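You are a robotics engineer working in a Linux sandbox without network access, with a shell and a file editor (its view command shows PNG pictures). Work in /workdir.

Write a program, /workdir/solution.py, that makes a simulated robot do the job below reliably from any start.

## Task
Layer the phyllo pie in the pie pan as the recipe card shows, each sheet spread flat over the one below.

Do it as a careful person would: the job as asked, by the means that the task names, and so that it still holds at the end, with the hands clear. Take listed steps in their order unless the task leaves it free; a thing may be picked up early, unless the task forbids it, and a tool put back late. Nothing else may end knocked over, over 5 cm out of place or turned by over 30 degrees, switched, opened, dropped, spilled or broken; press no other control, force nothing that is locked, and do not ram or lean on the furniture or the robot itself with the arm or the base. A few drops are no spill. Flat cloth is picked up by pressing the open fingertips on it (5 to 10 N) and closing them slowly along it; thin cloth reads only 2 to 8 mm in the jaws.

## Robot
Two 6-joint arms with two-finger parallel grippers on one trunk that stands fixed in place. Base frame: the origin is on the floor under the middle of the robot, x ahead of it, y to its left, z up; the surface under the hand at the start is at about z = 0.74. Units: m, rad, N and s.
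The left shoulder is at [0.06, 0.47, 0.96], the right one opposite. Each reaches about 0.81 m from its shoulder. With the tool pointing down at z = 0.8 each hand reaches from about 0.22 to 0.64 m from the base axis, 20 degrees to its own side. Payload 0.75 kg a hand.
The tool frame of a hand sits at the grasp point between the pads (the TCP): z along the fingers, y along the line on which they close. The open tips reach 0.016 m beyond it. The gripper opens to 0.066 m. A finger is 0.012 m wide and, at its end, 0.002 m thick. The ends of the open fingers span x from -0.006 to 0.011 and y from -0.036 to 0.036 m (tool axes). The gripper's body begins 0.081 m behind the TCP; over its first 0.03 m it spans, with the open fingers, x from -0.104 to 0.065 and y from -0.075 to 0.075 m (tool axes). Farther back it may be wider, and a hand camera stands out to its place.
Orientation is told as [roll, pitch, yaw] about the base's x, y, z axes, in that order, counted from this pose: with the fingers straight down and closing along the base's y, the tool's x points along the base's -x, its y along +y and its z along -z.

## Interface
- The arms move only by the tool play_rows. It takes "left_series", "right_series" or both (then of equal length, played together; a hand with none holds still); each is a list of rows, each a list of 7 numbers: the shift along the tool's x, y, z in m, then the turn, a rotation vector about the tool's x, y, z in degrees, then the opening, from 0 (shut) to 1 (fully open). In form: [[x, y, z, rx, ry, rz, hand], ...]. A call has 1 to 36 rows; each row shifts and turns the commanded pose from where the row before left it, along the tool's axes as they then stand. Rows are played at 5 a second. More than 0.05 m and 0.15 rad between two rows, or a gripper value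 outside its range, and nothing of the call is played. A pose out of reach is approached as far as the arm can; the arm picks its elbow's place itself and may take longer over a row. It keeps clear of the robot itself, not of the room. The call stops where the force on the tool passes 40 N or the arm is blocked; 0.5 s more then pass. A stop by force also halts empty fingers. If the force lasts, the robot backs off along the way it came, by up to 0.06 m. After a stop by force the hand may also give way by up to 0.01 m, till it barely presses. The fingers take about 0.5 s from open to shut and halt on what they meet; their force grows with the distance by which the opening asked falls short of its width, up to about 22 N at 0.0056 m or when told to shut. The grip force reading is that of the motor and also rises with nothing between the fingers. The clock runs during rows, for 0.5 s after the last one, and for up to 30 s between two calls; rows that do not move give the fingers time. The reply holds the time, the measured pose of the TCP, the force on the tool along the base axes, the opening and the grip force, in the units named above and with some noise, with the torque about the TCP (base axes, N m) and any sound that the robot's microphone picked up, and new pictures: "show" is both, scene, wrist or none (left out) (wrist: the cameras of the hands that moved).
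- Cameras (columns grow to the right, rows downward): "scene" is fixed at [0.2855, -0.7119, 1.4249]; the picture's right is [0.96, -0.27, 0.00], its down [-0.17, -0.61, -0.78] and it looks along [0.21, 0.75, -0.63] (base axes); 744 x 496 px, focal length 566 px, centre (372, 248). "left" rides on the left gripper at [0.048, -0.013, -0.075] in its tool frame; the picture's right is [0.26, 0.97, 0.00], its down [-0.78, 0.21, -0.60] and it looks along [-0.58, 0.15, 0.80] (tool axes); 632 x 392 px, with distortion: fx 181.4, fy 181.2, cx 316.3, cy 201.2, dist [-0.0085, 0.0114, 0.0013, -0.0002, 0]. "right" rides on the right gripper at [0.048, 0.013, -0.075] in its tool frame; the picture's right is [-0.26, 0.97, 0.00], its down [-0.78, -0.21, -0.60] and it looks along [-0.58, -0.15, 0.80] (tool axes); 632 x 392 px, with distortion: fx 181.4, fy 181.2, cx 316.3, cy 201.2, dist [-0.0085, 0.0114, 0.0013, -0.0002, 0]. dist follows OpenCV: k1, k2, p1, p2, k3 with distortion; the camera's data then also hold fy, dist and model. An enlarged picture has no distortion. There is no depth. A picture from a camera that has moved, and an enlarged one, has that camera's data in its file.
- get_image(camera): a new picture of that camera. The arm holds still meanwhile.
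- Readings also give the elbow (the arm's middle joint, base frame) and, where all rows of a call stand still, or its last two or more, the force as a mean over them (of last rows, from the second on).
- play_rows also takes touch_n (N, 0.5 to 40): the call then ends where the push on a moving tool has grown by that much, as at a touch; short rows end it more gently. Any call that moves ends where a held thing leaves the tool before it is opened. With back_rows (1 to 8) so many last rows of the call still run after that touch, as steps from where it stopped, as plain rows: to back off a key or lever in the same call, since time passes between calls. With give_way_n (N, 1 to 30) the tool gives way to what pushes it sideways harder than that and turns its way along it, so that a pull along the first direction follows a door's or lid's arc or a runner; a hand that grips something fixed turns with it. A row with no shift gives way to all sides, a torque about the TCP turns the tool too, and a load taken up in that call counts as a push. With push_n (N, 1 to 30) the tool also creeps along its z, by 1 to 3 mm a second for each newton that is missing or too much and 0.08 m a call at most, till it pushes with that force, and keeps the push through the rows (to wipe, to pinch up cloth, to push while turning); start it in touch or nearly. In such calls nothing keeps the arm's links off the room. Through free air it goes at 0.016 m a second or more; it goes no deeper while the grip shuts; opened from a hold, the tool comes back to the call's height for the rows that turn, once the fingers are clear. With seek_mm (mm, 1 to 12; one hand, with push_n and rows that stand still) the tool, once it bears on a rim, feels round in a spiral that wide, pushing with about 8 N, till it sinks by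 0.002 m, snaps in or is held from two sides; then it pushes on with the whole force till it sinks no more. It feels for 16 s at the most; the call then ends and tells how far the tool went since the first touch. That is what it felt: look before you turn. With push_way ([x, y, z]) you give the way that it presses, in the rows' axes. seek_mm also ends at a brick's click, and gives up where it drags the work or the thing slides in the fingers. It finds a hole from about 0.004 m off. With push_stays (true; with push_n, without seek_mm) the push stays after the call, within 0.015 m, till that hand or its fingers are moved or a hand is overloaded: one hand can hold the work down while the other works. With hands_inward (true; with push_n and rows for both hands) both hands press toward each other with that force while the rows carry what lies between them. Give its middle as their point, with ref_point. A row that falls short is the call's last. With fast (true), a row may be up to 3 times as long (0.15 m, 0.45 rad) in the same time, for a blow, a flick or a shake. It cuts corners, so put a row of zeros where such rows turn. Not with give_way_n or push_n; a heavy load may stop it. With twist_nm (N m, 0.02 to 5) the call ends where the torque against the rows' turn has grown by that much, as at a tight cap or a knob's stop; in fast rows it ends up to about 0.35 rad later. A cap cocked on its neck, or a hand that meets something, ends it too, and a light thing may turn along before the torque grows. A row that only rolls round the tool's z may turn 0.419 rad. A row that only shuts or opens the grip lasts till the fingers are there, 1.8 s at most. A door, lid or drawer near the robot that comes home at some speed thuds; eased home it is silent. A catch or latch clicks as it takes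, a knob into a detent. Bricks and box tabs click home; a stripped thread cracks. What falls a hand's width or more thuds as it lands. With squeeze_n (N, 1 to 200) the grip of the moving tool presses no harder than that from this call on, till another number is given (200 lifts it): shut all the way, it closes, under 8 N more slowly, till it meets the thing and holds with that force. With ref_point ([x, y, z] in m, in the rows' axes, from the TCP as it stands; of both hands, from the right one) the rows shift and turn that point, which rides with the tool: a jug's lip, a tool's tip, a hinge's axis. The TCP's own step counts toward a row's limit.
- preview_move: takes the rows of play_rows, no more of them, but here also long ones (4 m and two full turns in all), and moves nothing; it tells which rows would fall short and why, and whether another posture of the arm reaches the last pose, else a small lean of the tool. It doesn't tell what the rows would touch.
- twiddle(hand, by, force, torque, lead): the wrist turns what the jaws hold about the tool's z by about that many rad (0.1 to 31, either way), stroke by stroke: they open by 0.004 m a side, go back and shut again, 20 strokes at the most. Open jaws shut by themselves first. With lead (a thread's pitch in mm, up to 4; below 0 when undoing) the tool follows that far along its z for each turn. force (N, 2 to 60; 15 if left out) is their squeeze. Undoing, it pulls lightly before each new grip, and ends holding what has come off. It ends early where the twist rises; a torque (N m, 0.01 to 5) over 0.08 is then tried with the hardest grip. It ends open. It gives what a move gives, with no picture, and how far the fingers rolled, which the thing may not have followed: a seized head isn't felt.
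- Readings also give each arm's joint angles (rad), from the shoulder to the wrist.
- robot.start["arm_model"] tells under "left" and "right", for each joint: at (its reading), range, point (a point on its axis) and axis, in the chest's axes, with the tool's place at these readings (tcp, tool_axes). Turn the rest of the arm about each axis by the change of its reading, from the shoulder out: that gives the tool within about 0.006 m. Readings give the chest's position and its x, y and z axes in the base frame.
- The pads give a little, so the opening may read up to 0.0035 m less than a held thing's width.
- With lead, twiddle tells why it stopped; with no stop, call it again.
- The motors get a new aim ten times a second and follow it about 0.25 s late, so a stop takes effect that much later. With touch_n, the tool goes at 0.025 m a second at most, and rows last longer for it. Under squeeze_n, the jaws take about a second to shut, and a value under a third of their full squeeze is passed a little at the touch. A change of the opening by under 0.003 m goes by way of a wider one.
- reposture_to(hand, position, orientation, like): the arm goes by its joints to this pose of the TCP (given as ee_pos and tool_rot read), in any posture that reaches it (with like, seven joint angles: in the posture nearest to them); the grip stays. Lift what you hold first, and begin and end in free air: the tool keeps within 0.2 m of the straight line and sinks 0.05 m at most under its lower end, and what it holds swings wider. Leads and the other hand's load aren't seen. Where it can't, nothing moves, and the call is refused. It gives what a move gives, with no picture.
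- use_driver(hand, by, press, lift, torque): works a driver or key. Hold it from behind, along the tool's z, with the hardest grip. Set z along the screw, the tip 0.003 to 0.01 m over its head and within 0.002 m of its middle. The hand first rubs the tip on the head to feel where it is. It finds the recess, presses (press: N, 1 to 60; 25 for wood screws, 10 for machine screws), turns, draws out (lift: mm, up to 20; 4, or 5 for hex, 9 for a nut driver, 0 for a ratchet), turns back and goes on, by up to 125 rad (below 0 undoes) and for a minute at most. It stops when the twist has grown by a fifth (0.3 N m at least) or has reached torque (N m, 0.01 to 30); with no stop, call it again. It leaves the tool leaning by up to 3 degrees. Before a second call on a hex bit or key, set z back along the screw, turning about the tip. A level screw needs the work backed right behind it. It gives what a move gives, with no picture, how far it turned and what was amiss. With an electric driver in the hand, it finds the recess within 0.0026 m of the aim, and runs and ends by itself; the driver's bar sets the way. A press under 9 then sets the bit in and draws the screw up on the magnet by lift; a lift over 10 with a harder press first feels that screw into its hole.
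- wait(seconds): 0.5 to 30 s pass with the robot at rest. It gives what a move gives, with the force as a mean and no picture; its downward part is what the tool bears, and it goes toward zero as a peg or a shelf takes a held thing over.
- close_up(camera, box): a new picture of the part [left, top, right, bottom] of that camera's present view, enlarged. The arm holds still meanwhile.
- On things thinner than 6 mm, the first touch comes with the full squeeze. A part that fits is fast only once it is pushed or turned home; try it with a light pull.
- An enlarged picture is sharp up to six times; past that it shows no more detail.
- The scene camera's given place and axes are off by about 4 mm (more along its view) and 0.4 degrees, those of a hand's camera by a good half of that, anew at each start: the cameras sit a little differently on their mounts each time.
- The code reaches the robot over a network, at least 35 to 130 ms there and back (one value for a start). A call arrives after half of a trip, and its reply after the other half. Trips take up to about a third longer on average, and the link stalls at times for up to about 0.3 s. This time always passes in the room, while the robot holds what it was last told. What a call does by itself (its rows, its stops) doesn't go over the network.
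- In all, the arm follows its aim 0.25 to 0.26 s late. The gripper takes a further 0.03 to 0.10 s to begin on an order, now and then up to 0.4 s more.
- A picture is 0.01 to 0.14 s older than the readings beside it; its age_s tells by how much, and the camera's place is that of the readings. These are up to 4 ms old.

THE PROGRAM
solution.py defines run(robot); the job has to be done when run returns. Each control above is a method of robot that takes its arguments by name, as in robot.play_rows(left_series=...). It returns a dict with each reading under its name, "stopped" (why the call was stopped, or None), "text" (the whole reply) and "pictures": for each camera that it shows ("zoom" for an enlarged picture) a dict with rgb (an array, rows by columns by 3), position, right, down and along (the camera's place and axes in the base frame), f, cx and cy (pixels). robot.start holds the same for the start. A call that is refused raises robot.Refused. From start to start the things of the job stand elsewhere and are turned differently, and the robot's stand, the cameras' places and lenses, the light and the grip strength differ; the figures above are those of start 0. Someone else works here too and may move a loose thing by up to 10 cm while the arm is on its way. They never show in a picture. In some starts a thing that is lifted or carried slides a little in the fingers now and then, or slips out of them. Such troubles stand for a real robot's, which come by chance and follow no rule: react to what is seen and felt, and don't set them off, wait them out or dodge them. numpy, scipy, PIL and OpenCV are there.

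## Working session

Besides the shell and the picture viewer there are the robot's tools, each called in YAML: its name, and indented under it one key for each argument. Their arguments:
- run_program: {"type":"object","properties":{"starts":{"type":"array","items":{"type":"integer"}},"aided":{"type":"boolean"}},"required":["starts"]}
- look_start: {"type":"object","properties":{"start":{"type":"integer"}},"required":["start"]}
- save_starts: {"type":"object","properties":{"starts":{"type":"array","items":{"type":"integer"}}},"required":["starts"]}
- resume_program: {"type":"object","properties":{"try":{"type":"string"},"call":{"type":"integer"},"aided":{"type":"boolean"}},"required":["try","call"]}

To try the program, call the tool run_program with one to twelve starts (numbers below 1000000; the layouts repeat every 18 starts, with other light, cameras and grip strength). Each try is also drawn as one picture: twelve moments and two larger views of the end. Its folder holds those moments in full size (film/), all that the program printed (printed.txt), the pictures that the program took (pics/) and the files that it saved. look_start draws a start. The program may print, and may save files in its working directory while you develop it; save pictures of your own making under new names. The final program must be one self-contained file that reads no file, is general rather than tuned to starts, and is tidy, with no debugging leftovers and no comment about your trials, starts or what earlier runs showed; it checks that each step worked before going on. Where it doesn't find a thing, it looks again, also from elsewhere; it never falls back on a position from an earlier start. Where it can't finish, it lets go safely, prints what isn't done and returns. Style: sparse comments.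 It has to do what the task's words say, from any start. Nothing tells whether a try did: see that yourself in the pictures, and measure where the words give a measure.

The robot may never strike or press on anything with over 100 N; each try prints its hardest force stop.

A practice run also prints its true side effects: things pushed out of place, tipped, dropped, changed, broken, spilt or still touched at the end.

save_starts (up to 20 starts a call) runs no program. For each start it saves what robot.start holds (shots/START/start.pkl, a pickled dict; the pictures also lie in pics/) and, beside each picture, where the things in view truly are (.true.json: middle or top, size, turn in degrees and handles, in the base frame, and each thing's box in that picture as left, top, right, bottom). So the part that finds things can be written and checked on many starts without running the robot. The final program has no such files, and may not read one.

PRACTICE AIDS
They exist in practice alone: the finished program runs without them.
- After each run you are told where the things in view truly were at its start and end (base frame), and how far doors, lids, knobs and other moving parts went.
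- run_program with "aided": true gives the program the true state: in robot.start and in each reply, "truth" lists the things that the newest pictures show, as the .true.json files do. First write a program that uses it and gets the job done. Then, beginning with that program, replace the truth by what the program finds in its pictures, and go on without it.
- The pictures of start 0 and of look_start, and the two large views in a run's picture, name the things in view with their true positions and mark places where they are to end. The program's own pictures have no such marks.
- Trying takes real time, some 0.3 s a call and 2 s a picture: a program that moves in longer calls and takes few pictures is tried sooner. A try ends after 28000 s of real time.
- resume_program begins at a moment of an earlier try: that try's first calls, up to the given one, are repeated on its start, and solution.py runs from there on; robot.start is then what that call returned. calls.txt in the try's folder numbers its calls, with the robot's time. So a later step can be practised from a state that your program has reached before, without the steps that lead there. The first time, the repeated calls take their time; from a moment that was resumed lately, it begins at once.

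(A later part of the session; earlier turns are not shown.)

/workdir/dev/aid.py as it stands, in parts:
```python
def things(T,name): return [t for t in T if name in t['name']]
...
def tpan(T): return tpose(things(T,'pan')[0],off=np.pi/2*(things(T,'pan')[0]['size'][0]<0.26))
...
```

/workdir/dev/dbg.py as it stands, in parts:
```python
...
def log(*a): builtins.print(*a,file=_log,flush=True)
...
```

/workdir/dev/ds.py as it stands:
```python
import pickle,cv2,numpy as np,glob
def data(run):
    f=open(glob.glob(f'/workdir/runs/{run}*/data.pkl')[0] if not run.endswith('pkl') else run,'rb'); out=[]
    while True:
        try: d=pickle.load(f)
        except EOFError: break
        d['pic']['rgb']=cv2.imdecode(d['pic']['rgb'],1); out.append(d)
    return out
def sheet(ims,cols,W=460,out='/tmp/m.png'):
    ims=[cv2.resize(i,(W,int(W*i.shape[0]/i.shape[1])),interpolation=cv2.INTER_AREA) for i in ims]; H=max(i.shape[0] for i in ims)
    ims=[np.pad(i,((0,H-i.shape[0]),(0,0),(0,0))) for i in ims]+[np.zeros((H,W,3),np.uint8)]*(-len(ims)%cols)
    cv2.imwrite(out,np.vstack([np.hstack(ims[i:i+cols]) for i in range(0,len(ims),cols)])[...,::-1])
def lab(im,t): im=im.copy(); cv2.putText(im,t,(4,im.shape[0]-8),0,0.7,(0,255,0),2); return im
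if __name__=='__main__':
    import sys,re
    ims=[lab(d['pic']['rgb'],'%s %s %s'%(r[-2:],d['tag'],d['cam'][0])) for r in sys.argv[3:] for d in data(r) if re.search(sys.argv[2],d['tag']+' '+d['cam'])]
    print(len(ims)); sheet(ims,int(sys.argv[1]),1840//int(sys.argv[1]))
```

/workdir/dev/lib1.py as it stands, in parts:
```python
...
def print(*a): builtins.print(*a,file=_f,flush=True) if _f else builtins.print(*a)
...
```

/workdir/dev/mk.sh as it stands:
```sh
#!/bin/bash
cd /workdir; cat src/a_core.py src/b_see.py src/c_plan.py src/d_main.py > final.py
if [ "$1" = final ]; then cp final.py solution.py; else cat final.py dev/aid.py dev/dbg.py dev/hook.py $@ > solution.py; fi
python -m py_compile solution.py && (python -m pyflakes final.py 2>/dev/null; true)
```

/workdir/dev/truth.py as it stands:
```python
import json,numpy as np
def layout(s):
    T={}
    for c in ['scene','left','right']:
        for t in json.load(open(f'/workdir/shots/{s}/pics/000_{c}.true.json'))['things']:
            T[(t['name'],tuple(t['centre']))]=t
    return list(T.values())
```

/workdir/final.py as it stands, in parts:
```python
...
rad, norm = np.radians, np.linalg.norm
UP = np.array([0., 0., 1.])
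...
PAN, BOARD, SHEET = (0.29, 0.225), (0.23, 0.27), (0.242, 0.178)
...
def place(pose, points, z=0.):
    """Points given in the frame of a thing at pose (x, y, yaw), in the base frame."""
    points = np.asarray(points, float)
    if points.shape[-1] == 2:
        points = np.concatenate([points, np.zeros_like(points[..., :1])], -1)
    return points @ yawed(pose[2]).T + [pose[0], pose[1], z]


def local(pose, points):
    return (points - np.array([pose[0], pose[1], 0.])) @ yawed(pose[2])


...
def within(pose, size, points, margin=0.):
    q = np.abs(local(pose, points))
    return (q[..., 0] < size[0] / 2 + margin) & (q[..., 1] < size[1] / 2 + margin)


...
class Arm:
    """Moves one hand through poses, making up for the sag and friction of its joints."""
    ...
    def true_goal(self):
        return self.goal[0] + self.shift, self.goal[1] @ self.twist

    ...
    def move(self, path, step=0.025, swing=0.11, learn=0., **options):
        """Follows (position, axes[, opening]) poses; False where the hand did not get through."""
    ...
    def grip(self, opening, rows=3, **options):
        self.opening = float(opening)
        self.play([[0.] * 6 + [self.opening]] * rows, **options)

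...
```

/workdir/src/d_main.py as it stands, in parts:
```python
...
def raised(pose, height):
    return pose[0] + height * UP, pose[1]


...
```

View /tmp/m.png

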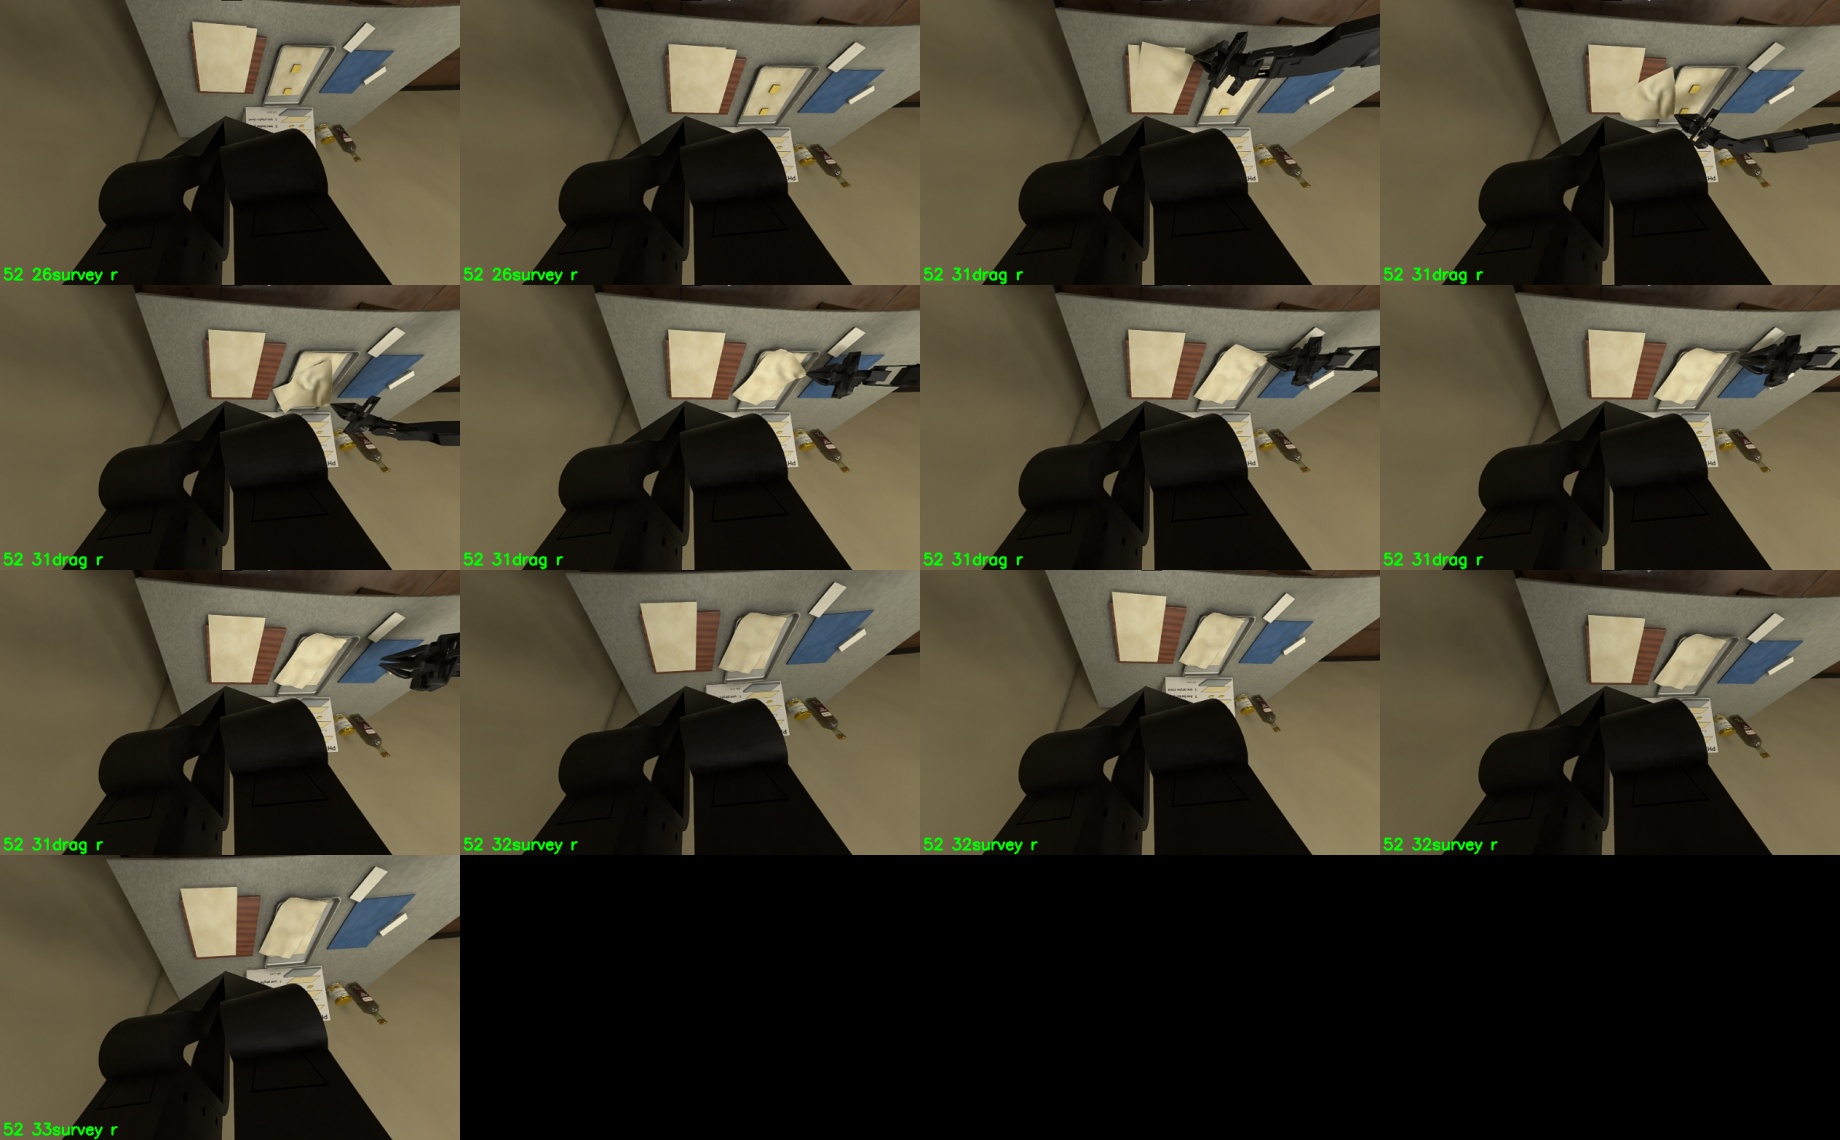

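```bash
cd /workdir; cat dev/aid.py dev/dbg.py dev/off.py; cat dev/res.py; sed -n 105,135p runs/030_start42/calls.txt | cut -c1-150; grep -n "" runs/030_start42/rows.txt | sed -n 125,165p | cut -c1-260
```

```text
def things(T,name): return [t for t in T if name in t['name']]
def tpose(t,period=np.pi,off=0.): return np.array([*t['centre'][:2],wrap(rad(t['yaw'])+off,period)])
def tpan(T): return tpose(things(T,'pan')[0],off=np.pi/2*(things(T,'pan')[0]['size'][0]<0.26))
def tboard(T): t=things(T,'dough board')[0]; return tpose(t,off=np.pi/2*(t['size'][0]>0.25))
def tsheet(t):
    k=np.array(t['own_corners']); d=k[3]-k[0]+k[2]-k[1]; y=np.arctan2(d[1],d[0])
    return np.r_[(k[0]-place((0,0,y),CORNER))[:2],y]
def pinfo(p,y=0.):
    a=lambda R:'%d,%d'%(round(np.degrees(np.arctan2(R[1,2],R[0,2])-y)),round(-np.degrees(np.arcsin(R[2,2]))))
    return '%s%+d c%3.0f s%s g%s e%s'%(p.side[0],p.flip,min(999,p.cost),a(p.axes[0]),a(p.axes[1]),a(p.axes[-1]))
def angles(P,stages):
    out=[]; held=None
    for R,(tip,e,slope) in zip(P.axes[1:],stages):
        n=-P.flip*R[:,1]; l=np.cross(UP,e); d=unit(np.cross(l,n)); tw=np.degrees(np.arctan2(R[:,2]@np.cross(n,d),R[:,2]@d)); held=tw if held is None else held
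        out.append((np.degrees(np.arctan2(e[1],e[0])),np.degrees(np.arctan2(n@e,n[2])),np.degrees(np.arcsin(n@l)),tw-held))
    return held,np.round(out).astype(int).T
def wings(t):
    A,B,C,D=np.array(t['own_corners']); e=unit((C-A)*[1,1,0]); l=np.cross(UP,e)
    return '%d/%d'%(-(B-C)@l*1e3,(B[2]-0.744)*1e3),'%d/%d'%((D-C)@l*1e3,(D[2]-0.744)*1e3)


import builtins, pickle
np.set_printoptions(precision=4, suppress=True, linewidth=170)
_log=open('log.txt','w')
_calls=open('rows.txt','w')
def log(*a): builtins.print(*a,file=_log,flush=True)
class Tap:
    def __init__(s,r):
        s.r=r; s.recent=[]; s.start=r.start; s.Refused=r.Refused; s.tag='start'; s.n=0; s.T=[]; s.f=open('data.pkl','wb'); s.keep(r.start); s.last=r.start
    def keep(s,rep):
        if rep.get('pictures'):
            s.T=rep.get('truth',[]); s.recent=s.recent[-3:]+[s.T]
            for k,c in rep['pictures'].items():
                pickle.dump(dict(tag=s.tag,cam=k,n=s.n,pic={**c,'rgb':cv2.imencode('.png',c['rgb'])[1]},truth=s.T,read={a:b for a,b in s.last.items() if a not in('pictures','truth','text')} if s.n else {a:b for a,b in rep.items() if a not in('pictures','truth','text')}),s.f); s.f.flush()
    def __getattr__(s,k):
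        def f(**kw):
            s.n+=1; rep=getattr(s.r,k)(**kw)
            if 'left_ee_pos' in rep: s.last=rep
            s.keep(rep)
            ex=[l for l in rep.get('text','').split('\n') if l and not l.startswith(('left_','right_','chest','clock','left joints','right joints','pictures','truth','stops so far'))]
            if k in('play_rows','reposture_to') and (rep.get('stopped') or ex and 'as was asked' not in ex[0]): log('   MSG',s.n,s.tag,(str(rep.get('stopped') or '')+' '+' | '.join(ex))[:170])
            if k=='play_rows':
                h='left' if 'left_series' in kw else 'right'
                builtins.print(s.n,s.tag,h[0],len(kw[h+'_series']),'t%.1f'%rep['clock'],'p',(np.array(rep[h+'_ee_pos'])*1e3).round().astype(int),'F',np.round(rep[h+'_ft_force']).astype(int),'w %.1f gf %.1f'%(rep[h+'_width']*1e3,rep[h+'_grasp_force']),'ask %.2f'%kw[h+'_series'][-1][6],' | '.join(ex)[:200] if ex and 'as was asked' not in ex[0] or len(ex)>1 else '',file=_calls,flush=True)
            return rep
        return f
def showk(t,pan):
    K=local(pan,np.array(t['own_corners']))-0.744*UP; d=K[3]-K[0]+K[2]-K[1]
    e=min(norm(K[i]-K[j])*1e3-n for i,j,n in ((0,1,178),(2,3,178),(0,3,242),(1,2,242),(0,2,300),(1,3,300)))
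    return 'open %.2f short %d mid %d,%d yaw %d z %s'%(t['lies_open'],e,*(K.mean(0)[:2]*1e3).round(),round(np.degrees(np.arctan2(d[1],d[0]))),(K[:,2]*1e3).round().astype(int))
import sys,time,re
sys.path.insert(0,'/workdir/dev')
for _f in('src/a_core.py','src/b_see.py','src/c_plan.py','dev/aid.py'): exec(open('/workdir/'+_f).read())
from ds import data,sheet as mont,lab
from truth import layout
np.set_printoptions(precision=1,suppress=True,linewidth=200)
class FakeArm(Arm):
    def __init__(s,side,read): s.side=side; s.reply=read; s.shift,s.twist,s.white=np.zeros(3),np.eye(3),None
def view(d,arms): a=arms.setdefault(d['cam'],FakeArm(d['cam'],d['read'])); a.reply=d['read']; return View(d['pic'],a)
def overlay(v,shapes,k=1):
    im=cv2.resize(np.uint8(v.rgb),None,fx=k,fy=k,interpolation=cv2.INTER_CUBIC)
    for s in shapes:
        uv=v.project(place(s.pose,s.rim(v.eye()[0])[0]))
        for x in uv[(abs(uv)<2000).all(1)]: cv2.circle(im,tuple(np.int32((x*k-.5)*8)),5,{'sheet':(255,0,255),'board':(0,255,255),'pan':(255,0,0)}.get(s.kind,(0,255,0)),-1,cv2.LINE_AA,3)
    return im
def world(D,i,n):
    T={}
    for j,d in sorted(enumerate(D),key=lambda x:-abs(x[0]-i)):
        for name in {t['name'] for t in d['truth']}:
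            new=[t for t in d['truth'] if t['name']==name]
            if len(new)>=len(T.get(name,[])): T[name]=new
    for t in layout(n%18):
        if t['name'] not in T: T[t['name']]=[t]
    return sum(T.values(),[])
def perr(a,b,per=np.pi): return '%d,%d,%.1f'%(round((a[0]-b[0])*1e3),round((a[1]-b[1])*1e3),np.degrees(wrap(a[2]-b[2],per)))
def tshapes(T):
    T=[t for t in T if 'centre' in t]
    board=Shape('board',tboard(T)); mat=Shape('mat',tpose(things(T,'filling board')[0])); pan=Shape('pan',tpan(T))
    F=[Shape(k,tpose(t,off=np.pi/2),mat) for k in('butter','feta') for t in things(T,k) if not within(pan.pose,PAN,np.array(t['centre']))]
    return [board,mat,pan]+F
def truefix(v,S,reaches=(12,6,3,3)):
    for s in S: s.doubt=s.doubt*1e-4
    v.doubt=v.doubt*np.repeat([1,2],3); v.supports=None; fit([v],S,reaches)

PANP=np.array([0.4, 0.123, 0.0]); AX=np.array([[[0.2877746362549639, 0.8121740982082191, 0.5075027023849125], [0.9576981563772182, -0.24404673239813016, -0.1524973235092087], [0.0, 0.5299192642332049, -0.848048096156426]], [[0.7637959835095689, 0.494234555273528, 0.4151480458200768], [0.6452762341190913, -0.5999352690400791, -0.4729653841909488], [0.015306118245143996, 0.6291342283927859, -0.7771459614569709]], [[0.7838157187785166, 0.4618279106414951, 0.4151480458200768], [0.6195965978732658, -0.6264214246503569, -0.4729653841909488], [0.041629015116766255, 0.62794201937084, -0.7771459614569709]], [[0.8028577413856626, 0.4278686096792847, 0.4151480458200768], [0.5922271029078469, -0.6523578802608939, -0.4729653841909488], [0.06845805780542774, 0.6255858445590254, -0.7771459614569709]], [[0.8115555268299405, 0.4111322499191098, 0.4151480458200768], [0.57857549913921, -0.6644954004001249, -0.4729653841909488], [0.08141264439626039, 0.6240321593664292, -0.7771459614569709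]], [[0.8125596616251913, 0.4091441021832356, 0.4151480458200768], [0.5769468940056195, -0.6659099239794948, -0.4729653841909488], [0.0829402061537283, 0.623830968127022, -0.7771459614569709]], [[0.8197695148804198, 0.4536242502973028, 0.34957543108023326], [0.5682694292979462, -0.7200405621455337, -0.398260523515111], [0.07104785850472484, 0.5251348668745524, -0.848048096156426]], [[0.8199998736599737, 0.4532077064467197, 0.34957543108023326], [0.5679035381167648, -0.7203291794755575, -0.398260523515111], [0.07131464500428539, 0.5250987031153038, -0.848048096156426]], [[0.750146835025821, 0.5253539120679794, 0.4016005390629016], [0.6553828553556547, -0.6715220616450519, -0.34573318271442804], [0.0880513418785456, 0.5225527607800468, -0.848048096156426]], [[0.6646544350547997, 0.6300408629496755, 0.4016005390629016], [0.747081529519787, -0.5677479675177424, -0.34573318271442804], [0.010181857019255974, 0.5298214382158396, -0.848048096156426]], [[0.6123936935670428, 0.6809485818354435, 0.4016005390629016], [0.7899040379580285, -0.5064782099831673, -0.34573318271442804], [-0.032024598309990576, 0.5289507082030849, -0.848048096156426]], [[0.6131826105026777, 0.6802382620828589, 0.4016005390629016], [0.7893164179982096, -0.5073934948820565, -0.34573318271442804], [-0.03141143829239451, 0.5289874744735118, -0.848048096156426]], [[0.5774430962712769, 0.7349499568717954, 0.35553907164021625], [0.8161663965094851, -0.530729921442892, -0.22846917449394244], [0.020781813620633, 0.4221069904412478, -0.9063077870366499]], [[0.5748954476959314, 0.736944497744374, 0.35553907164021625], [0.8179987429666284, -0.5279014044412764, -0.22846917449394244], [0.0193204742051076, 0.4221764020326339, -0.9063077870366499]], [[0.5766839709103111, 0.7790613002170803, 0.2459656240192675], [0.8168587937872317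, -0.5547608362972077, -0.15805734884304343], [0.01331573158276736, 0.2920683225118653, -0.9563047559630354]]]); TIPS=np.array([[0.35064904537486113, -0.03286183807871683, 0.782], [0.3731996538933344, -0.03686830945205602, 0.8255841975308642], [0.3975558068973749, -0.03558083432079395, 0.8595683950617284], [0.4114462669991592, -0.026603244704227674, 0.8768], [0.4203597071546897, 0.008161776616396749, 0.8821161927518917], [0.4314216692450538, 0.06426085248208102, 0.8847183114297094], [0.4394231716904966, 0.1141219864157963, 0.884], [0.42704972940018915, 0.14124515138070634, 0.8776678614097969], [0.40255600556437693, 0.14905073396591056, 0.8686117084826763], [0.3910178902266881, 0.15042861323577197, 0.864], [0.3824665164055804, 0.15925661301304206, 0.8562366071428571], [0.3603026923121622, 0.17269242549926916, 0.8354642857142857], [0.3304692322199271, 0.18696725843279, 0.8054598214285714], [0.29918612770138425, 0.1981079949201167, 0.77]])
def _run(robot):
    arm=Arm(robot,'left'); arm.opening=0.; p,R=arm.pose(); tip=p+TIP*R[:,2]
    def show(t,n=5):
        out=[]
        for _ in range(n):
            T=things(robot.get_image(camera='right').get('truth',[]),'sheet'); s=max(T,key=lambda t:t['centre'][1]); K=((local(PANP,np.array(s['own_corners']))-0.744*UP)*1e3).round().astype(int)
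            out.append('%d,%d/%d,%d'%(*K[1,:2],*K[2,:2])); time.sleep(0.3)
        log(t,' '.join(out),s['lies_open'],'w %.1f gf %.0f'%(arm.width*1e3,arm.reply['left_grasp_force']))
    import time
    if SQ: arm.grip(0,2,squeeze_n=SQ)
    show('start')
    for k in (10,11,12,13):
        Rk=AX[k+1]@AX[9].T@R
        arm.move([(at_tip(TIPS[k]-TIPS[8]+tip-0.01*UP,Rk),Rk)],step=0.012,swing=0.07); show(k)
SQ=5
105 159.4 s get_image
106 161.8 s play_rows
107 161.8 s get_image
108 163.9 s play_rows
109 164.8 s reposture_to
110 165.6 s play_rows
111 167.7 s reposture_to
112 172.3 s play_rows
113 172.4 s get_image
114 172.5 s get_image
115 176.4 s reposture_to
116 178.2 s play_rows
117 178.3 s get_image
118 180.6 s play_rows
119 180.7 s get_image
120 182.7 s play_rows
121 184.1 s play_rows
122 187.5 s play_rows
123 189.4 s play_rows
124 192.6 s play_rows
125 194.4 s play_rows
126 195.7 s play_rows
127 197.7 s play_rows
128 199.6 s reposture_to
129 203.7 s play_rows
130 203.8 s get_image
131 203.9 s get_image
132 207.9 s reposture_to
133 209.7 s play_rows
134 209.7 s get_image
135 212.0 s play_rows
```

```bash
cd /workdir; awk '$1>=116 && $1<=130' runs/030_start42/rows.txt | cut -c1-200; python - <<'E'
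exec(open('/workdir/dev/off.py').read())
for d in data('030_start42'):
    if 110<d['n']<135:
        print(d['n'],d['tag'],d['cam'])
        for t in d['truth']:
            if any(k in t['name'] for k in('sheet','butter','feta','pan')): print('    ',{k:(np.round(v,3).tolist() if k in('centre','own_corners') else v) for k,v in t.items() if k not in('box','size')})
E
```

```text
116 29close l 6 t178.2 p [288 281 828] F [0 0 2] w 66.1 gf 0.1 ask 1.00 
118 30close l 4 t180.6 p [289 277 792] F [ 2 -2  1] w 66.1 gf 0.0 ask 1.00 
120 31close l 3 t182.7 p [288 278 775] F [1 0 2] w 66.1 gf 0.0 ask 1.00 
121 31close l 4 t184.1 p [287 278 758] F [-1  1  2] w 66.1 gf 0.0 ask 1.00 
122 31close l 8 t187.5 p [287 276 756] F [-1  1  0] w 39.9 gf 2.9 ask 0.00 
123 31close l 6 t189.4 p [291 273 848] F [ 1  0 -4] w 39.9 gf 2.7 ask 0.00 
124 31close l 13 t192.6 p [371  49 806] F [ 1 -1  1] w 39.9 gf 2.9 ask 0.00 
125 31close l 6 t194.4 p [371  49 780] F [ 0 -1  2] w 39.9 gf 3.0 ask 0.00 
126 31close l 3 t195.7 p [370  50 777] F [-1  1  2] w 57.4 gf 0.0 ask 0.88 
127 31close l 7 t197.7 p [373  46 881] F [ 0 -2 -4] w 57.4 gf 0.1 ask 0.88 
129 32survey l 1 t203.7 p [ 222  286 1285] F [ 1 -2  3] w 0.0 gf 0.0 ask 0.00 
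113 28survey left
     {'name': 'half phyllo sheet', 'centre': [0.428, -0.295, 0.769], 'corners': [[0.284, -0.329, 0.757], [0.504, -0.425, 0.77], [0.575, -0.262, 0.77], [0.355, -0.166, 0.758]], 'top_z': 0.771, 'own_corners': [[0.355, -0.166, 0.758], [0.284, -0.329, 0.757], [0.504, -0.425, 0.77], [0.575, -0.262, 0.77]], 'lies_open': 1.0}
     {'name': 'half phyllo sheet', 'centre': [0.42, 0.064, 0.75], 'corners': [[0.294, 0.143, 0.747], [0.308, -0.034, 0.745], [0.547, -0.013, 0.744], [0.533, 0.161, 0.746]], 'top_z': 0.757, 'own_corners': [[0.294, 0.143, 0.747], [0.308, -0.034, 0.745], [0.547, -0.013, 0.744], [0.533, 0.161, 0.746]], 'lies_open': 1.0}
     {'name': 'half phyllo sheet', 'centre': [0.407, 0.044, 0.744], 'corners': [[0.283, 0.129, 0.745], [0.288, -0.048, 0.744], [0.531, -0.042, 0.744], [0.526, 0.136, 0.744]], 'top_z': 0.747, 'own_corners': [[0.283, 0.129, 0.745], [0.288, -0.048, 0.744], [0.531, -0.042, 0.744], [0.526, 0.136, 0.744]], 'lies_open': 1.0}
     {'name': 'butter pat', 'centre': [0.47, 0.055, 0.749], 'yaw': -179.0, 'tilt': 0, 'foot_top_z': [0.744, 0.754]}
     {'name': 'butter pat', 'centre': [0.368, 0.053, 0.749], 'yaw': 178.0, 'tilt': 0, 'foot_top_z': [0.744, 0.754]}
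     {'name': 'feta slice', 'centre': [0.513, 0.338, 0.753], 'yaw': 178.0, 'tilt': 0, 'foot_top_z': [0.748, 0.759]}
     {'name': 'feta slice', 'centre': [0.289, 0.28, 0.745], 'yaw': -75.0, 'tilt': 0, 'foot_top_z': [0.74, 0.751]}
     {'name': 'pie pan', 'centre': [0.418, 0.052, 0.752], 'yaw': -89.0, 'tilt': 0, 'foot_top_z': [0.74, 0.764]}
114 28survey right
     {'name': 'half phyllo sheet', 'centre': [0.428, -0.295, 0.769], 'corners': [[0.284, -0.329, 0.757], [0.504, -0.425, 0.77], [0.575, -0.262, 0.77], [0.355, -0.166, 0.758]], 'top_z': 0.771, 'own_corners': [[0.355, -0.166, 0.758], [0.284, -0.329, 0.757], [0.504, -0.425, 0.77], [0.575, -0.262, 0.77]], 'lies_open': 1.0}
     {'name': 'half phyllo sheet', 'centre': [0.42, 0.064, 0.75], 'corners': [[0.294, 0.143, 0.747], [0.308, -0.034, 0.745], [0.547, -0.013, 0.744], [0.533, 0.161, 0.746]], 'top_z': 0.757, 'own_corners': [[0.294, 0.143, 0.747], [0.308, -0.034, 0.745], [0.547, -0.013, 0.744], [0.533, 0.161, 0.746]], 'lies_open': 1.0}
     {'name': 'half phyllo sheet', 'centre': [0.407, 0.044, 0.744], 'corners': [[0.283, 0.129, 0.745], [0.288, -0.048, 0.744], [0.531, -0.042, 0.744], [0.526, 0.136, 0.744]], 'top_z': 0.747, 'own_corners': [[0.283, 0.129, 0.745], [0.288, -0.048, 0.744], [0.531, -0.042, 0.744], [0.526, 0.136, 0.744]], 'lies_open': 1.0}
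     {'name': 'butter pat', 'centre': [0.47, 0.055, 0.749], 'yaw': -179.0, 'tilt': 0, 'foot_top_z': [0.744, 0.754]}
     {'name': 'butter pat', 'centre': [0.368, 0.053, 0.749], 'yaw': 178.0, 'tilt': 0, 'foot_top_z': [0.744, 0.754]}
     {'name': 'feta slice', 'centre': [0.513, 0.338, 0.753], 'yaw': 178.0, 'tilt': 0, 'foot_top_z': [0.748, 0.759]}
     {'name': 'feta slice', 'centre': [0.289, 0.28, 0.745], 'yaw': -75.0, 'tilt': 0, 'foot_top_z': [0.74, 0.751]}
     {'name': 'pie pan', 'centre': [0.418, 0.052, 0.752], 'yaw': -89.0, 'tilt': 0, 'foot_top_z': [0.74, 0.764]}
117 29close left
     {'name': 'half phyllo sheet', 'centre': [0.428, -0.295, 0.769], 'corners': [[0.284, -0.329, 0.757], [0.504, -0.425, 0.77], [0.575, -0.262, 0.77], [0.355, -0.166, 0.758]], 'top_z': 0.771, 'own_corners': [[0.355, -0.166, 0.758], [0.284, -0.329, 0.757], [0.504, -0.425, 0.77], [0.575, -0.262, 0.77]], 'lies_open': 1.0}
     {'name': 'half phyllo sheet', 'centre': [0.42, 0.064, 0.75], 'corners': [[0.294, 0.143, 0.747], [0.308, -0.034, 0.745], [0.547, -0.013, 0.744], [0.533, 0.161, 0.746]], 'top_z': 0.757, 'own_corners': [[0.294, 0.143, 0.747], [0.308, -0.034, 0.745], [0.547, -0.013, 0.744], [0.533, 0.161, 0.746]], 'lies_open': 1.0}
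     {'name': 'half phyllo sheet', 'centre': [0.407, 0.044, 0.744], 'corners': [[0.283, 0.129, 0.745], [0.288, -0.048, 0.744], [0.531, -0.042, 0.744], [0.526, 0.136, 0.744]], 'top_z': 0.747, 'own_corners': [[0.283, 0.129, 0.745], [0.288, -0.048, 0.744], [0.531, -0.042, 0.744], [0.526, 0.136, 0.744]], 'lies_open': 1.0}
     {'name': 'butter pat', 'centre': [0.47, 0.055, 0.749], 'yaw': -179.0, 'tilt': 0, 'foot_top_z': [0.744, 0.754]}
     {'name': 'butter pat', 'centre': [0.368, 0.053, 0.749], 'yaw': 178.0, 'tilt': 0, 'foot_top_z': [0.744, 0.754]}
     {'name': 'feta slice', 'centre': [0.513, 0.338, 0.753], 'yaw': 178.0, 'tilt': 0, 'foot_top_z': [0.748, 0.759]}
     {'name': 'feta slice', 'centre': [0.289, 0.28, 0.745], 'yaw': -75.0, 'tilt': 0, 'foot_top_z': [0.74, 0.751]}
     {'name': 'pie pan', 'centre': [0.418, 0.052, 0.752], 'yaw': -89.0, 'tilt': 0, 'foot_top_z': [0.74, 0.764]}
119 30close left
     {'name': 'half phyllo sheet', 'centre': [0.428, -0.295, 0.769], 'corners': [[0.284, -0.329, 0.757], [0.504, -0.425, 0.77], [0.575, -0.262, 0.77], [0.355, -0.166, 0.758]], 'top_z': 0.771, 'own_corners': [[0.355, -0.166, 0.758], [0.284, -0.329, 0.757], [0.504, -0.425, 0.77], [0.575, -0.262, 0.77]], 'lies_open': 1.0}
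     {'name': 'half phyllo sheet', 'centre': [0.42, 0.064, 0.75], 'corners': [[0.294, 0.143, 0.747], [0.308, -0.034, 0.745], [0.547, -0.013, 0.744], [0.533, 0.161, 0.746]], 'top_z': 0.757, 'own_corners': [[0.294, 0.143, 0.747], [0.308, -0.034, 0.745], [0.547, -0.013, 0.744], [0.533, 0.161, 0.746]], 'lies_open': 1.0}
     {'name': 'half phyllo sheet', 'centre': [0.407, 0.044, 0.744], 'corners': [[0.283, 0.129, 0.745], [0.288, -0.048, 0.744], [0.531, -0.042, 0.744], [0.526, 0.136, 0.744]], 'top_z': 0.747, 'own_corners': [[0.283, 0.129, 0.745], [0.288, -0.048, 0.744], [0.531, -0.042, 0.744], [0.526, 0.136, 0.744]], 'lies_open': 1.0}
     {'name': 'butter pat', 'centre': [0.47, 0.055, 0.749], 'yaw': -179.0, 'tilt': 0, 'foot_top_z': [0.744, 0.754]}
     {'name': 'butter pat', 'centre': [0.368, 0.053, 0.749], 'yaw': 178.0, 'tilt': 0, 'foot_top_z': [0.744, 0.754]}
     {'name': 'feta slice', 'centre': [0.513, 0.338, 0.753], 'yaw': 178.0, 'tilt': 0, 'foot_top_z': [0.748, 0.759]}
     {'name': 'feta slice', 'centre': [0.289, 0.28, 0.745], 'yaw': -75.0, 'tilt': 0, 'foot_top_z': [0.74, 0.751]}
     {'name': 'pie pan', 'centre': [0.418, 0.052, 0.752], 'yaw': -89.0, 'tilt': 0, 'foot_top_z': [0.74, 0.764]}
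130 32survey left
     {'name': 'half phyllo sheet', 'centre': [0.428, -0.295, 0.769], 'corners': [[0.284, -0.329, 0.757], [0.504, -0.425, 0.77], [0.575, -0.262, 0.77], [0.355, -0.166, 0.758]], 'top_z': 0.771, 'own_corners': [[0.355, -0.166, 0.758], [0.284, -0.329, 0.757], [0.504, -0.425, 0.77], [0.575, -0.262, 0.77]], 'lies_open': 1.0}
     {'name': 'half phyllo sheet', 'centre': [0.383, 0.062, 0.75], 'corners': [[0.272, 0.146, 0.769], [0.278, -0.031, 0.759], [0.507, -0.02, 0.745], [0.501, 0.154, 0.744]], 'top_z': 0.77, 'own_corners': [[0.272, 0.146, 0.769], [0.278, -0.031, 0.759], [0.507, -0.02, 0.745], [0.501, 0.154, 0.744]], 'lies_open': 0.97}
     {'name': 'half phyllo sheet', 'centre': [0.407, 0.044, 0.744], 'corners': [[0.283, 0.129, 0.744], [0.288, -0.048, 0.744], [0.531, -0.042, 0.744], [0.526, 0.136, 0.744]], 'top_z': 0.747, 'own_corners': [[0.283, 0.129, 0.744], [0.288, -0.048, 0.744], [0.531, -0.042, 0.744], [0.526, 0.136, 0.744]], 'lies_open': 1.0}
     {'name': 'butter pat', 'centre': [0.47, 0.055, 0.749], 'yaw': -179.0, 'tilt': 0, 'foot_top_z': [0.744, 0.754]}
     {'name': 'butter pat', 'centre': [0.334, 0.054, 0.749], 'yaw': -178.0, 'tilt': 0, 'foot_top_z': [0.744, 0.755]}
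     {'name': 'feta slice', 'centre': [0.513, 0.338, 0.753], 'yaw': 178.0, 'tilt': 0, 'foot_top_z': [0.748, 0.759]}
     {'name': 'feta slice', 'centre': [0.338, 0.052, 0.76], 'yaw': -92.0, 'tilt': 1, 'foot_top_z': [0.754, 0.766]}
     {'name': 'pie pan', 'centre': [0.418, 0.052, 0.752], 'yaw': -89.0, 'tilt': 0, 'foot_top_z': [0.74, 0.764]}
131 32survey right
     {'name': 'half phyllo sheet', 'centre': [0.428, -0.295, 0.769], 'corners': [[0.284, -0.329, 0.757], [0.504, -0.425, 0.77], [0.575, -0.262, 0.77], [0.355, -0.166, 0.758]], 'top_z': 0.771, 'own_corners': [[0.355, -0.166, 0.758], [0.284, -0.329, 0.757], [0.504, -0.425, 0.77], [0.575, -0.262, 0.77]], 'lies_open': 1.0}
     {'name': 'half phyllo sheet', 'centre': [0.383, 0.062, 0.75], 'corners': [[0.272, 0.146, 0.769], [0.278, -0.031, 0.759], [0.507, -0.02, 0.745], [0.501, 0.154, 0.744]], 'top_z': 0.77, 'own_corners': [[0.272, 0.146, 0.769], [0.278, -0.031, 0.759], [0.507, -0.02, 0.745], [0.501, 0.154, 0.744]], 'lies_open': 0.97}
     {'name': 'half phyllo sheet', 'centre': [0.407, 0.044, 0.744], 'corners': [[0.283, 0.129, 0.744], [0.288, -0.048, 0.744], [0.531, -0.042, 0.744], [0.526, 0.136, 0.744]], 'top_z': 0.747, 'own_corners': [[0.283, 0.129, 0.744], [0.288, -0.048, 0.744], [0.531, -0.042, 0.744], [0.526, 0.136, 0.744]], 'lies_open': 1.0}
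     {'name': 'butter pat', 'centre': [0.47, 0.055, 0.749], 'yaw': -179.0, 'tilt': 0, 'foot_top_z': [0.744, 0.754]}
     {'name': 'butter pat', 'centre': [0.334, 0.054, 0.749], 'yaw': -178.0, 'tilt': 0, 'foot_top_z': [0.744, 0.755]}
     {'name': 'feta slice', 'centre': [0.513, 0.338, 0.753], 'yaw': 178.0, 'tilt': 0, 'foot_top_z': [0.748, 0.759]}
     {'name': 'feta slice', 'centre': [0.338, 0.052, 0.76], 'yaw': -92.0, 'tilt': 1, 'foot_top_z': [0.754, 0.766]}
     {'name': 'pie pan', 'centre': [0.418, 0.052, 0.752], 'yaw': -89.0, 'tilt': 0, 'foot_top_z': [0.74, 0.764]}
134 33close left
     {'name': 'half phyllo sheet', 'centre': [0.428, -0.295, 0.769], 'corners': [[0.284, -0.329, 0.757], [0.504, -0.425, 0.77], [0.575, -0.262, 0.77], [0.355, -0.166, 0.758]], 'top_z': 0.771, 'own_corners': [[0.355, -0.166, 0.758], [0.284, -0.329, 0.757], [0.504, -0.425, 0.77], [0.575, -0.262, 0.77]], 'lies_open': 1.0}
     {'name': 'half phyllo sheet', 'centre': [0.383, 0.062, 0.75], 'corners': [[0.272, 0.146, 0.769], [0.278, -0.031, 0.759], [0.507, -0.02, 0.745], [0.501, 0.154, 0.744]], 'top_z': 0.77, 'own_corners': [[0.272, 0.146, 0.769], [0.278, -0.031, 0.759], [0.507, -0.02, 0.745], [0.501, 0.154, 0.744]], 'lies_open': 0.97}
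     {'name': 'half phyllo sheet', 'centre': [0.407, 0.044, 0.744], 'corners': [[0.283, 0.129, 0.744], [0.288, -0.048, 0.744], [0.531, -0.042, 0.744], [0.526, 0.136, 0.744]], 'top_z': 0.747, 'own_corners': [[0.283, 0.129, 0.744], [0.288, -0.048, 0.744], [0.531, -0.042, 0.744], [0.526, 0.136, 0.744]], 'lies_open': 1.0}
     {'name': 'butter pat', 'centre': [0.47, 0.055, 0.749], 'yaw': -179.0, 'tilt': 0, 'foot_top_z': [0.744, 0.754]}
     {'name': 'butter pat', 'centre': [0.334, 0.054, 0.749], 'yaw': -178.0, 'tilt': 0, 'foot_top_z': [0.744, 0.755]}
     {'name': 'feta slice', 'centre': [0.513, 0.338, 0.753], 'yaw': 178.0, 'tilt': 0, 'foot_top_z': [0.748, 0.759]}
     {'name': 'feta slice', 'centre': [0.338, 0.052, 0.76], 'yaw': -92.0, 'tilt': 1, 'foot_top_z': [0.754, 0.766]}
     {'name': 'pie pan', 'centre': [0.418, 0.052, 0.752], 'yaw': -89.0, 'tilt': 0, 'foot_top_z': [0.74, 0.764]}
```

```bash
cd /workdir; cat > dev/res.py <<'E'

def _run(robot):
    import time
    arm=Arm(robot,'left'); arm.opening=0.
    def show(t,n=3,dt=0.5):
        for _ in range(n):
            rep=robot.get_image(camera='right'); T=rep.get('truth',[]); pan=tpan(T)
            out=['%s%s'%(x['name'][0] if 'sheet' not in x['name'] else 'S',((local(pan,np.array(x['centre']))-0.744*UP)*1e3).round().astype(int).tolist()) for x in T if any(k in x['name'] for k in('sheet','butter','feta')) and within(pan,PAN,np.array(x['centre']))]
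            log(t,'t%.1f'%rep['clock'],' '.join(out)); time.sleep(dt)
    show('held',2)
    arm.grip(0.88); show('open',6,0.4)
    arm.move([raised(arm.true_goal(), 0.1)], step=0.015); show('up',8,1.)
E
dev/mk.sh dev/res.py
```

```text
(no output)
```

resume_program:
  try: "030_start42"
  call: 125
  aided: true

```text
start 42: the program ran to its end; ended at 194 s after 1 calls; force stops 0; side effects: pie feta is still touched; pie feta does not stay where it was left; picture: runs/031_start42/film.png
truly, at the start (base frame, m): half phyllo sheet middle [0.429, -0.298, 0.77], its own corners [[0.354, -0.169, 0.763], [0.284, -0.333, 0.763], [0.506, -0.428, 0.77], [0.576, -0.264, 0.77]], 100% lying open; half phyllo sheet middle [0.443, -0.266, 0.77], its own corners [[0.368, -0.137, 0.762], [0.297, -0.301, 0.763], [0.52, -0.396, 0.771], [0.59, -0.232, 0.77]], 100% lying open; half phyllo sheet middle [0.457, -0.234, 0.77], its own corners [[0.381, -0.105, 0.762], [0.311, -0.268, 0.764], [0.533, -0.364, 0.771], [0.603, -0.2, 0.77]], 100% lying open; butter pat middle [0.442, 0.459, 0.745], turned -168.0 degrees; butter pat middle [0.336, 0.234, 0.745], turned -144.0 degrees; feta slice middle [0.513, 0.338, 0.753], turned 178.0 degrees; feta slice middle [0.306, 0.332, 0.745], turned -75.0 degrees; pie pan middle [0.418, 0.052, 0.752], turned -89.0 degrees; filling board middle [0.511, 0.304, 0.744], turned -94.0 degrees; dough board middle [0.461, -0.274, 0.755], turned -113.0 degrees
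truly, at the end (base frame, m): half phyllo sheet middle [0.428, -0.295, 0.769], its own corners [[0.355, -0.166, 0.758], [0.284, -0.329, 0.757], [0.504, -0.425, 0.77], [0.575, -0.262, 0.77]], 100% lying open; half phyllo sheet middle [0.42, 0.064, 0.75], its own corners [[0.294, 0.143, 0.747], [0.308, -0.034, 0.745], [0.547, -0.013, 0.744], [0.533, 0.161, 0.746]], 100% lying open; half phyllo sheet middle [0.407, 0.044, 0.744], its own corners [[0.283, 0.129, 0.745], [0.288, -0.048, 0.744], [0.531, -0.042, 0.744], [0.526, 0.136, 0.744]], 100% lying open; butter pat middle [0.47, 0.055, 0.749], turned -179.0 degrees; butter pat middle [0.368, 0.053, 0.749], turned 178.0 degrees; feta slice middle [0.513, 0.338, 0.753], turned 178.0 degrees; feta slice middle [0.376, 0.052, 0.768], turned -90.0 degrees; pie pan middle [0.418, 0.052, 0.752], turned -89.0 degrees; filling board middle [0.511, 0.304, 0.744], turned -94.0 degrees; dough board middle [0.461, -0.274, 0.755], turned -113.0 degrees; recipe card middle [0.77, 0.14, 0.873], turned -90.0 degrees
```

```bash
cd /workdir; cat runs/031_start42/log.txt; cat runs/031_start42/printed.txt
```

```text
Traceback (most recent call last):
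  File "solution.py", line 1174, in run
    try: _run(robot)
         ~~~~^^^^^^^
  File "solution.py", line 1186, in _run
    show('held',2)
    ~~~~^^^^^^^^^^
  File "solution.py", line 1185, in show
    log(t,'t%.1f'%rep['clock'],' '.join(out)); time.sleep(dt)
                  ~~~^^^^^^^^^
KeyError: 'clock'

end t 194
```

```bash
cd /workdir; sed -i "s/'t%.1f'%rep\['clock'\],//" dev/res.py; dev/mk.sh dev/res.py
```

```text
(no output)
```

resume_program:
  try: "030_start42"
  call: 125
  aided: true

```text
start 42: the program ran to its end; ended at 210 s after 18 calls; force stops 0; side effects: none; picture: runs/032_start42/film.png
truly, at the start (base frame, m): half phyllo sheet middle [0.429, -0.298, 0.77], its own corners [[0.354, -0.169, 0.763], [0.284, -0.333, 0.763], [0.506, -0.428, 0.77], [0.576, -0.264, 0.77]], 100% lying open; half phyllo sheet middle [0.443, -0.266, 0.77], its own corners [[0.368, -0.137, 0.762], [0.297, -0.301, 0.763], [0.52, -0.396, 0.771], [0.59, -0.232, 0.77]], 100% lying open; half phyllo sheet middle [0.457, -0.234, 0.77], its own corners [[0.381, -0.105, 0.762], [0.311, -0.268, 0.764], [0.533, -0.364, 0.771], [0.603, -0.2, 0.77]], 100% lying open; butter pat middle [0.442, 0.459, 0.745], turned -168.0 degrees; butter pat middle [0.336, 0.234, 0.745], turned -144.0 degrees; feta slice middle [0.513, 0.338, 0.753], turned 178.0 degrees; feta slice middle [0.306, 0.332, 0.745], turned -75.0 degrees; pie pan middle [0.418, 0.052, 0.752], turned -89.0 degrees; filling board middle [0.511, 0.304, 0.744], turned -94.0 degrees; dough board middle [0.461, -0.274, 0.755], turned -113.0 degrees
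truly, at the end (base frame, m): half phyllo sheet middle [0.428, -0.295, 0.769], its own corners [[0.355, -0.166, 0.758], [0.284, -0.329, 0.757], [0.504, -0.425, 0.77], [0.575, -0.262, 0.77]], 100% lying open; half phyllo sheet middle [0.42, 0.064, 0.75], its own corners [[0.294, 0.143, 0.747], [0.308, -0.034, 0.745], [0.548, -0.013, 0.744], [0.534, 0.161, 0.746]], 100% lying open; half phyllo sheet middle [0.407, 0.044, 0.744], its own corners [[0.283, 0.129, 0.745], [0.288, -0.048, 0.744], [0.531, -0.042, 0.744], [0.526, 0.136, 0.744]], 100% lying open; feta slice middle [0.513, 0.338, 0.753], turned 178.0 degrees; feta slice middle [0.376, 0.052, 0.76], turned -90.0 degrees; pie pan middle [0.418, 0.052, 0.752], turned -89.0 degrees; filling board middle [0.511, 0.304, 0.744], turned -94.0 degrees; dough board middle [0.461, -0.274, 0.755], turned -113.0 degrees; recipe card middle [0.77, 0.14, 0.873], turned -90.0 degrees
```

```bash
cd /workdir; cat runs/032_start42/log.txt
```

```text
held S[2, 12, 6] S[-11, -8, 0] f[-42, 1, 24]
held S[2, 12, 6] S[-11, -8, 0] f[-43, 1, 23]
open S[2, 12, 6] S[-11, -8, 0] f[-42, 1, 16]
open S[2, 12, 6] S[-11, -8, 0] f[-42, 1, 16]
open S[2, 12, 6] S[-11, -8, 0] f[-42, 1, 16]
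open S[2, 12, 6] S[-11, -8, 0] f[-42, 1, 16]
open S[2, 12, 6] S[-11, -8, 0] f[-42, 1, 16]
open S[2, 12, 6] S[-11, -8, 0] f[-42, 1, 16]
up S[2, 12, 6] S[-11, -8, 0] f[-42, 1, 16]
up S[2, 12, 6] S[-11, -8, 0] f[-42, 1, 16]
up S[2, 12, 6] S[-11, -8, 0] f[-42, 1, 16]
up S[2, 12, 6] S[-11, -8, 0] f[-42, 1, 16]
up S[2, 12, 6] S[-11, -8, 0] f[-42, 1, 16]
up S[2, 12, 6] S[-11, -8, 0] f[-42, 1, 16]
up S[2, 12, 6] S[-11, -8, 0] f[-42, 1, 16]
up S[2, 12, 6] S[-11, -8, 0] f[-42, 1, 16]
end t 202
```

```bash
cd /workdir; cat > dev/res.py <<'E'

def _run(robot):
    import time
    arm=Arm(robot,'left')
    def show(t,n=3,dt=0.5):
        for _ in range(n):
            rep=robot.get_image(camera='right'); T=rep.get('truth',[]); pan=tpan(T)
            out=['%s%s'%(x['name'][0] if 'sheet' not in x['name'] else 'S',((local(pan,np.array(x['centre']))-0.744*UP)*1e3).round().astype(int).tolist()) for x in T if any(k in x['name'] for k in('sheet','butter','feta')) and within(pan,PAN,np.array(x['centre']))]
            log(t,' '.join(out)); time.sleep(dt)
    show('open',12,0.4)
    arm.move([raised(arm.true_goal(), 0.1)], step=0.015); show('up',6,1.)
E
dev/mk.sh dev/res.py
```

```text
(no output)
```

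resume_program:
  try: "030_start42"
  call: 126
  aided: true

```text
start 42: the program ran to its end; ended at 209 s after 19 calls; force stops 0; side effects: none; picture: runs/033_start42/film.png
truly, at the start (base frame, m): half phyllo sheet middle [0.429, -0.298, 0.77], its own corners [[0.354, -0.169, 0.763], [0.284, -0.333, 0.763], [0.506, -0.428, 0.77], [0.576, -0.264, 0.77]], 100% lying open; half phyllo sheet middle [0.443, -0.266, 0.77], its own corners [[0.368, -0.137, 0.762], [0.297, -0.301, 0.763], [0.52, -0.396, 0.771], [0.59, -0.232, 0.77]], 100% lying open; half phyllo sheet middle [0.457, -0.234, 0.77], its own corners [[0.381, -0.105, 0.762], [0.311, -0.268, 0.764], [0.533, -0.364, 0.771], [0.603, -0.2, 0.77]], 100% lying open; butter pat middle [0.442, 0.459, 0.745], turned -168.0 degrees; butter pat middle [0.336, 0.234, 0.745], turned -144.0 degrees; feta slice middle [0.513, 0.338, 0.753], turned 178.0 degrees; feta slice middle [0.306, 0.332, 0.745], turned -75.0 degrees; pie pan middle [0.418, 0.052, 0.752], turned -89.0 degrees; filling board middle [0.511, 0.304, 0.744], turned -94.0 degrees; dough board middle [0.461, -0.274, 0.755], turned -113.0 degrees
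truly, at the end (base frame, m): half phyllo sheet middle [0.428, -0.295, 0.769], its own corners [[0.355, -0.166, 0.758], [0.284, -0.329, 0.757], [0.504, -0.425, 0.77], [0.575, -0.262, 0.77]], 100% lying open; half phyllo sheet middle [0.384, 0.062, 0.75], its own corners [[0.272, 0.146, 0.769], [0.278, -0.031, 0.759], [0.507, -0.021, 0.745], [0.501, 0.154, 0.744]], 97% lying open; half phyllo sheet middle [0.408, 0.044, 0.744], its own corners [[0.284, 0.129, 0.744], [0.288, -0.048, 0.744], [0.531, -0.042, 0.744], [0.527, 0.136, 0.744]], 100% lying open; feta slice middle [0.513, 0.338, 0.753], turned 178.0 degrees; feta slice middle [0.338, 0.052, 0.76], turned -92.0 degrees; pie pan middle [0.418, 0.052, 0.752], turned -89.0 degrees; filling board middle [0.511, 0.304, 0.744], turned -94.0 degrees; dough board middle [0.461, -0.274, 0.755], turned -113.0 degrees; recipe card middle [0.77, 0.14, 0.873], turned -90.0 degrees
```

```bash
cd /workdir; cat runs/033_start42/log.txt
```

```text
open S[-7, 12, 5] S[-11, -8, 0] f[-51, 1, 16]
open S[-13, 10, 5] S[-11, -8, 0] f[-58, 1, 16]
open S[-20, 10, 5] S[-11, -8, 0] f[-64, 1, 16]
open S[-25, 9, 6] S[-11, -8, 0] f[-70, 2, 16]
open S[-31, 10, 6] S[-11, -8, 0] f[-77, 2, 16]
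open S[-34, 11, 6] S[-11, -8, 0] f[-80, 1, 16]
open S[-34, 11, 6] S[-11, -8, 0] f[-80, 1, 16]
open S[-34, 11, 6] S[-11, -8, 0] f[-80, 1, 16]
open S[-35, 11, 6] S[-11, -8, 0] f[-80, 1, 16]
open S[-35, 11, 6] S[-11, -8, 0] f[-80, 1, 16]
open S[-35, 11, 6] S[-11, -8, 0] f[-80, 1, 16]
open S[-35, 11, 6] S[-11, -8, 0] f[-80, 1, 16]
up S[-35, 11, 6] S[-11, -8, 0] f[-80, 1, 16]
up S[-35, 11, 6] S[-11, -8, 0] f[-80, 1, 16]
up S[-35, 11, 6] S[-11, -8, 0] f[-80, 1, 16]
up S[-35, 11, 6] S[-11, -8, 0] f[-80, 1, 16]
up S[-35, 11, 6] S[-11, -8, 0] f[-80, 1, 16]
up S[-35, 11, 6] S[-10, -8, 0] f[-80, 1, 16]
end t 204
```

```bash
cd /workdir; cat > dev/res.py <<'E'

def _run(robot):
    import time
    arm=Arm(robot,'left'); arm.opening=0.
    rng=np.random.default_rng(SEED)
    def state():
        T=robot.get_image(camera='right').get('truth',[]); pan=tpan(T)
        f=min(things(T,'feta'),key=lambda t:norm(np.array(t['centre'][:2])-pan[:2]))
        S=sorted([t for t in things(T,'sheet') if within(pan,PAN,np.array(t['centre']))],key=lambda t:-t['top_z'])
        return pan,np.array(f['centre']),np.array([np.mean(t['own_corners'],0) for t in S]),f['tilt']
    def shift(d,step=0.006): p,R=arm.true_goal(); arm.move([(p+d,R)],step=step)
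    mm=lambda v:(np.array(v)*1e3).round().astype(int).tolist()
    pan,f,S,_=state()
    for x,y,z0,h in CASES:
        target=place(pan,np.array([x,y])+rng.uniform(-0.006,0.006,2),z0+h)
        shift(target+0.012*UP-f); pan,f,S,_=state()
        shift(target-f,0.004); pan,f1,S1,_=state()
        arm.grip(0.88); robot.wait(seconds=1.); pan,f2,S2,tilt=state()
        log('at',mm(local(pan,f1)[:2]),'h',mm(h),'drop',mm(f1[2]-f2[2]),'z',mm(f2[2]),'tilt',tilt,'feta moved',mm((f2-f1)[:2]),'sheets',mm((S2-S1)[:,:2]) if len(S1)==len(S2) else '?')
        shift(f2-f1); arm.grip(0,8,squeeze_n=3); shift(0.025*UP); pan,f,S3,_=state()
        if len(S3)==len(S2) and abs(S3-S2)[:,:2].max()>0.003: log('     then',mm((S3-S2)[:,:2]))
        if not 0.034<arm.width<0.045: log('lost',arm.width); break
SEED=1
CASES=[(-0.05,0,0.760,h) for h in (0.001,0.003,0.001,0.003,-0.001,0.001,0.003,-0.003,0.006,0.006,0.009,0.009)]+[(-0.045,0.05,0.752,h) for h in (0.001,0.003,0.006,0.009,0.001,0.003,0.006,0.009)]
E
dev/mk.sh dev/res.py
```

```text
(no output)
```

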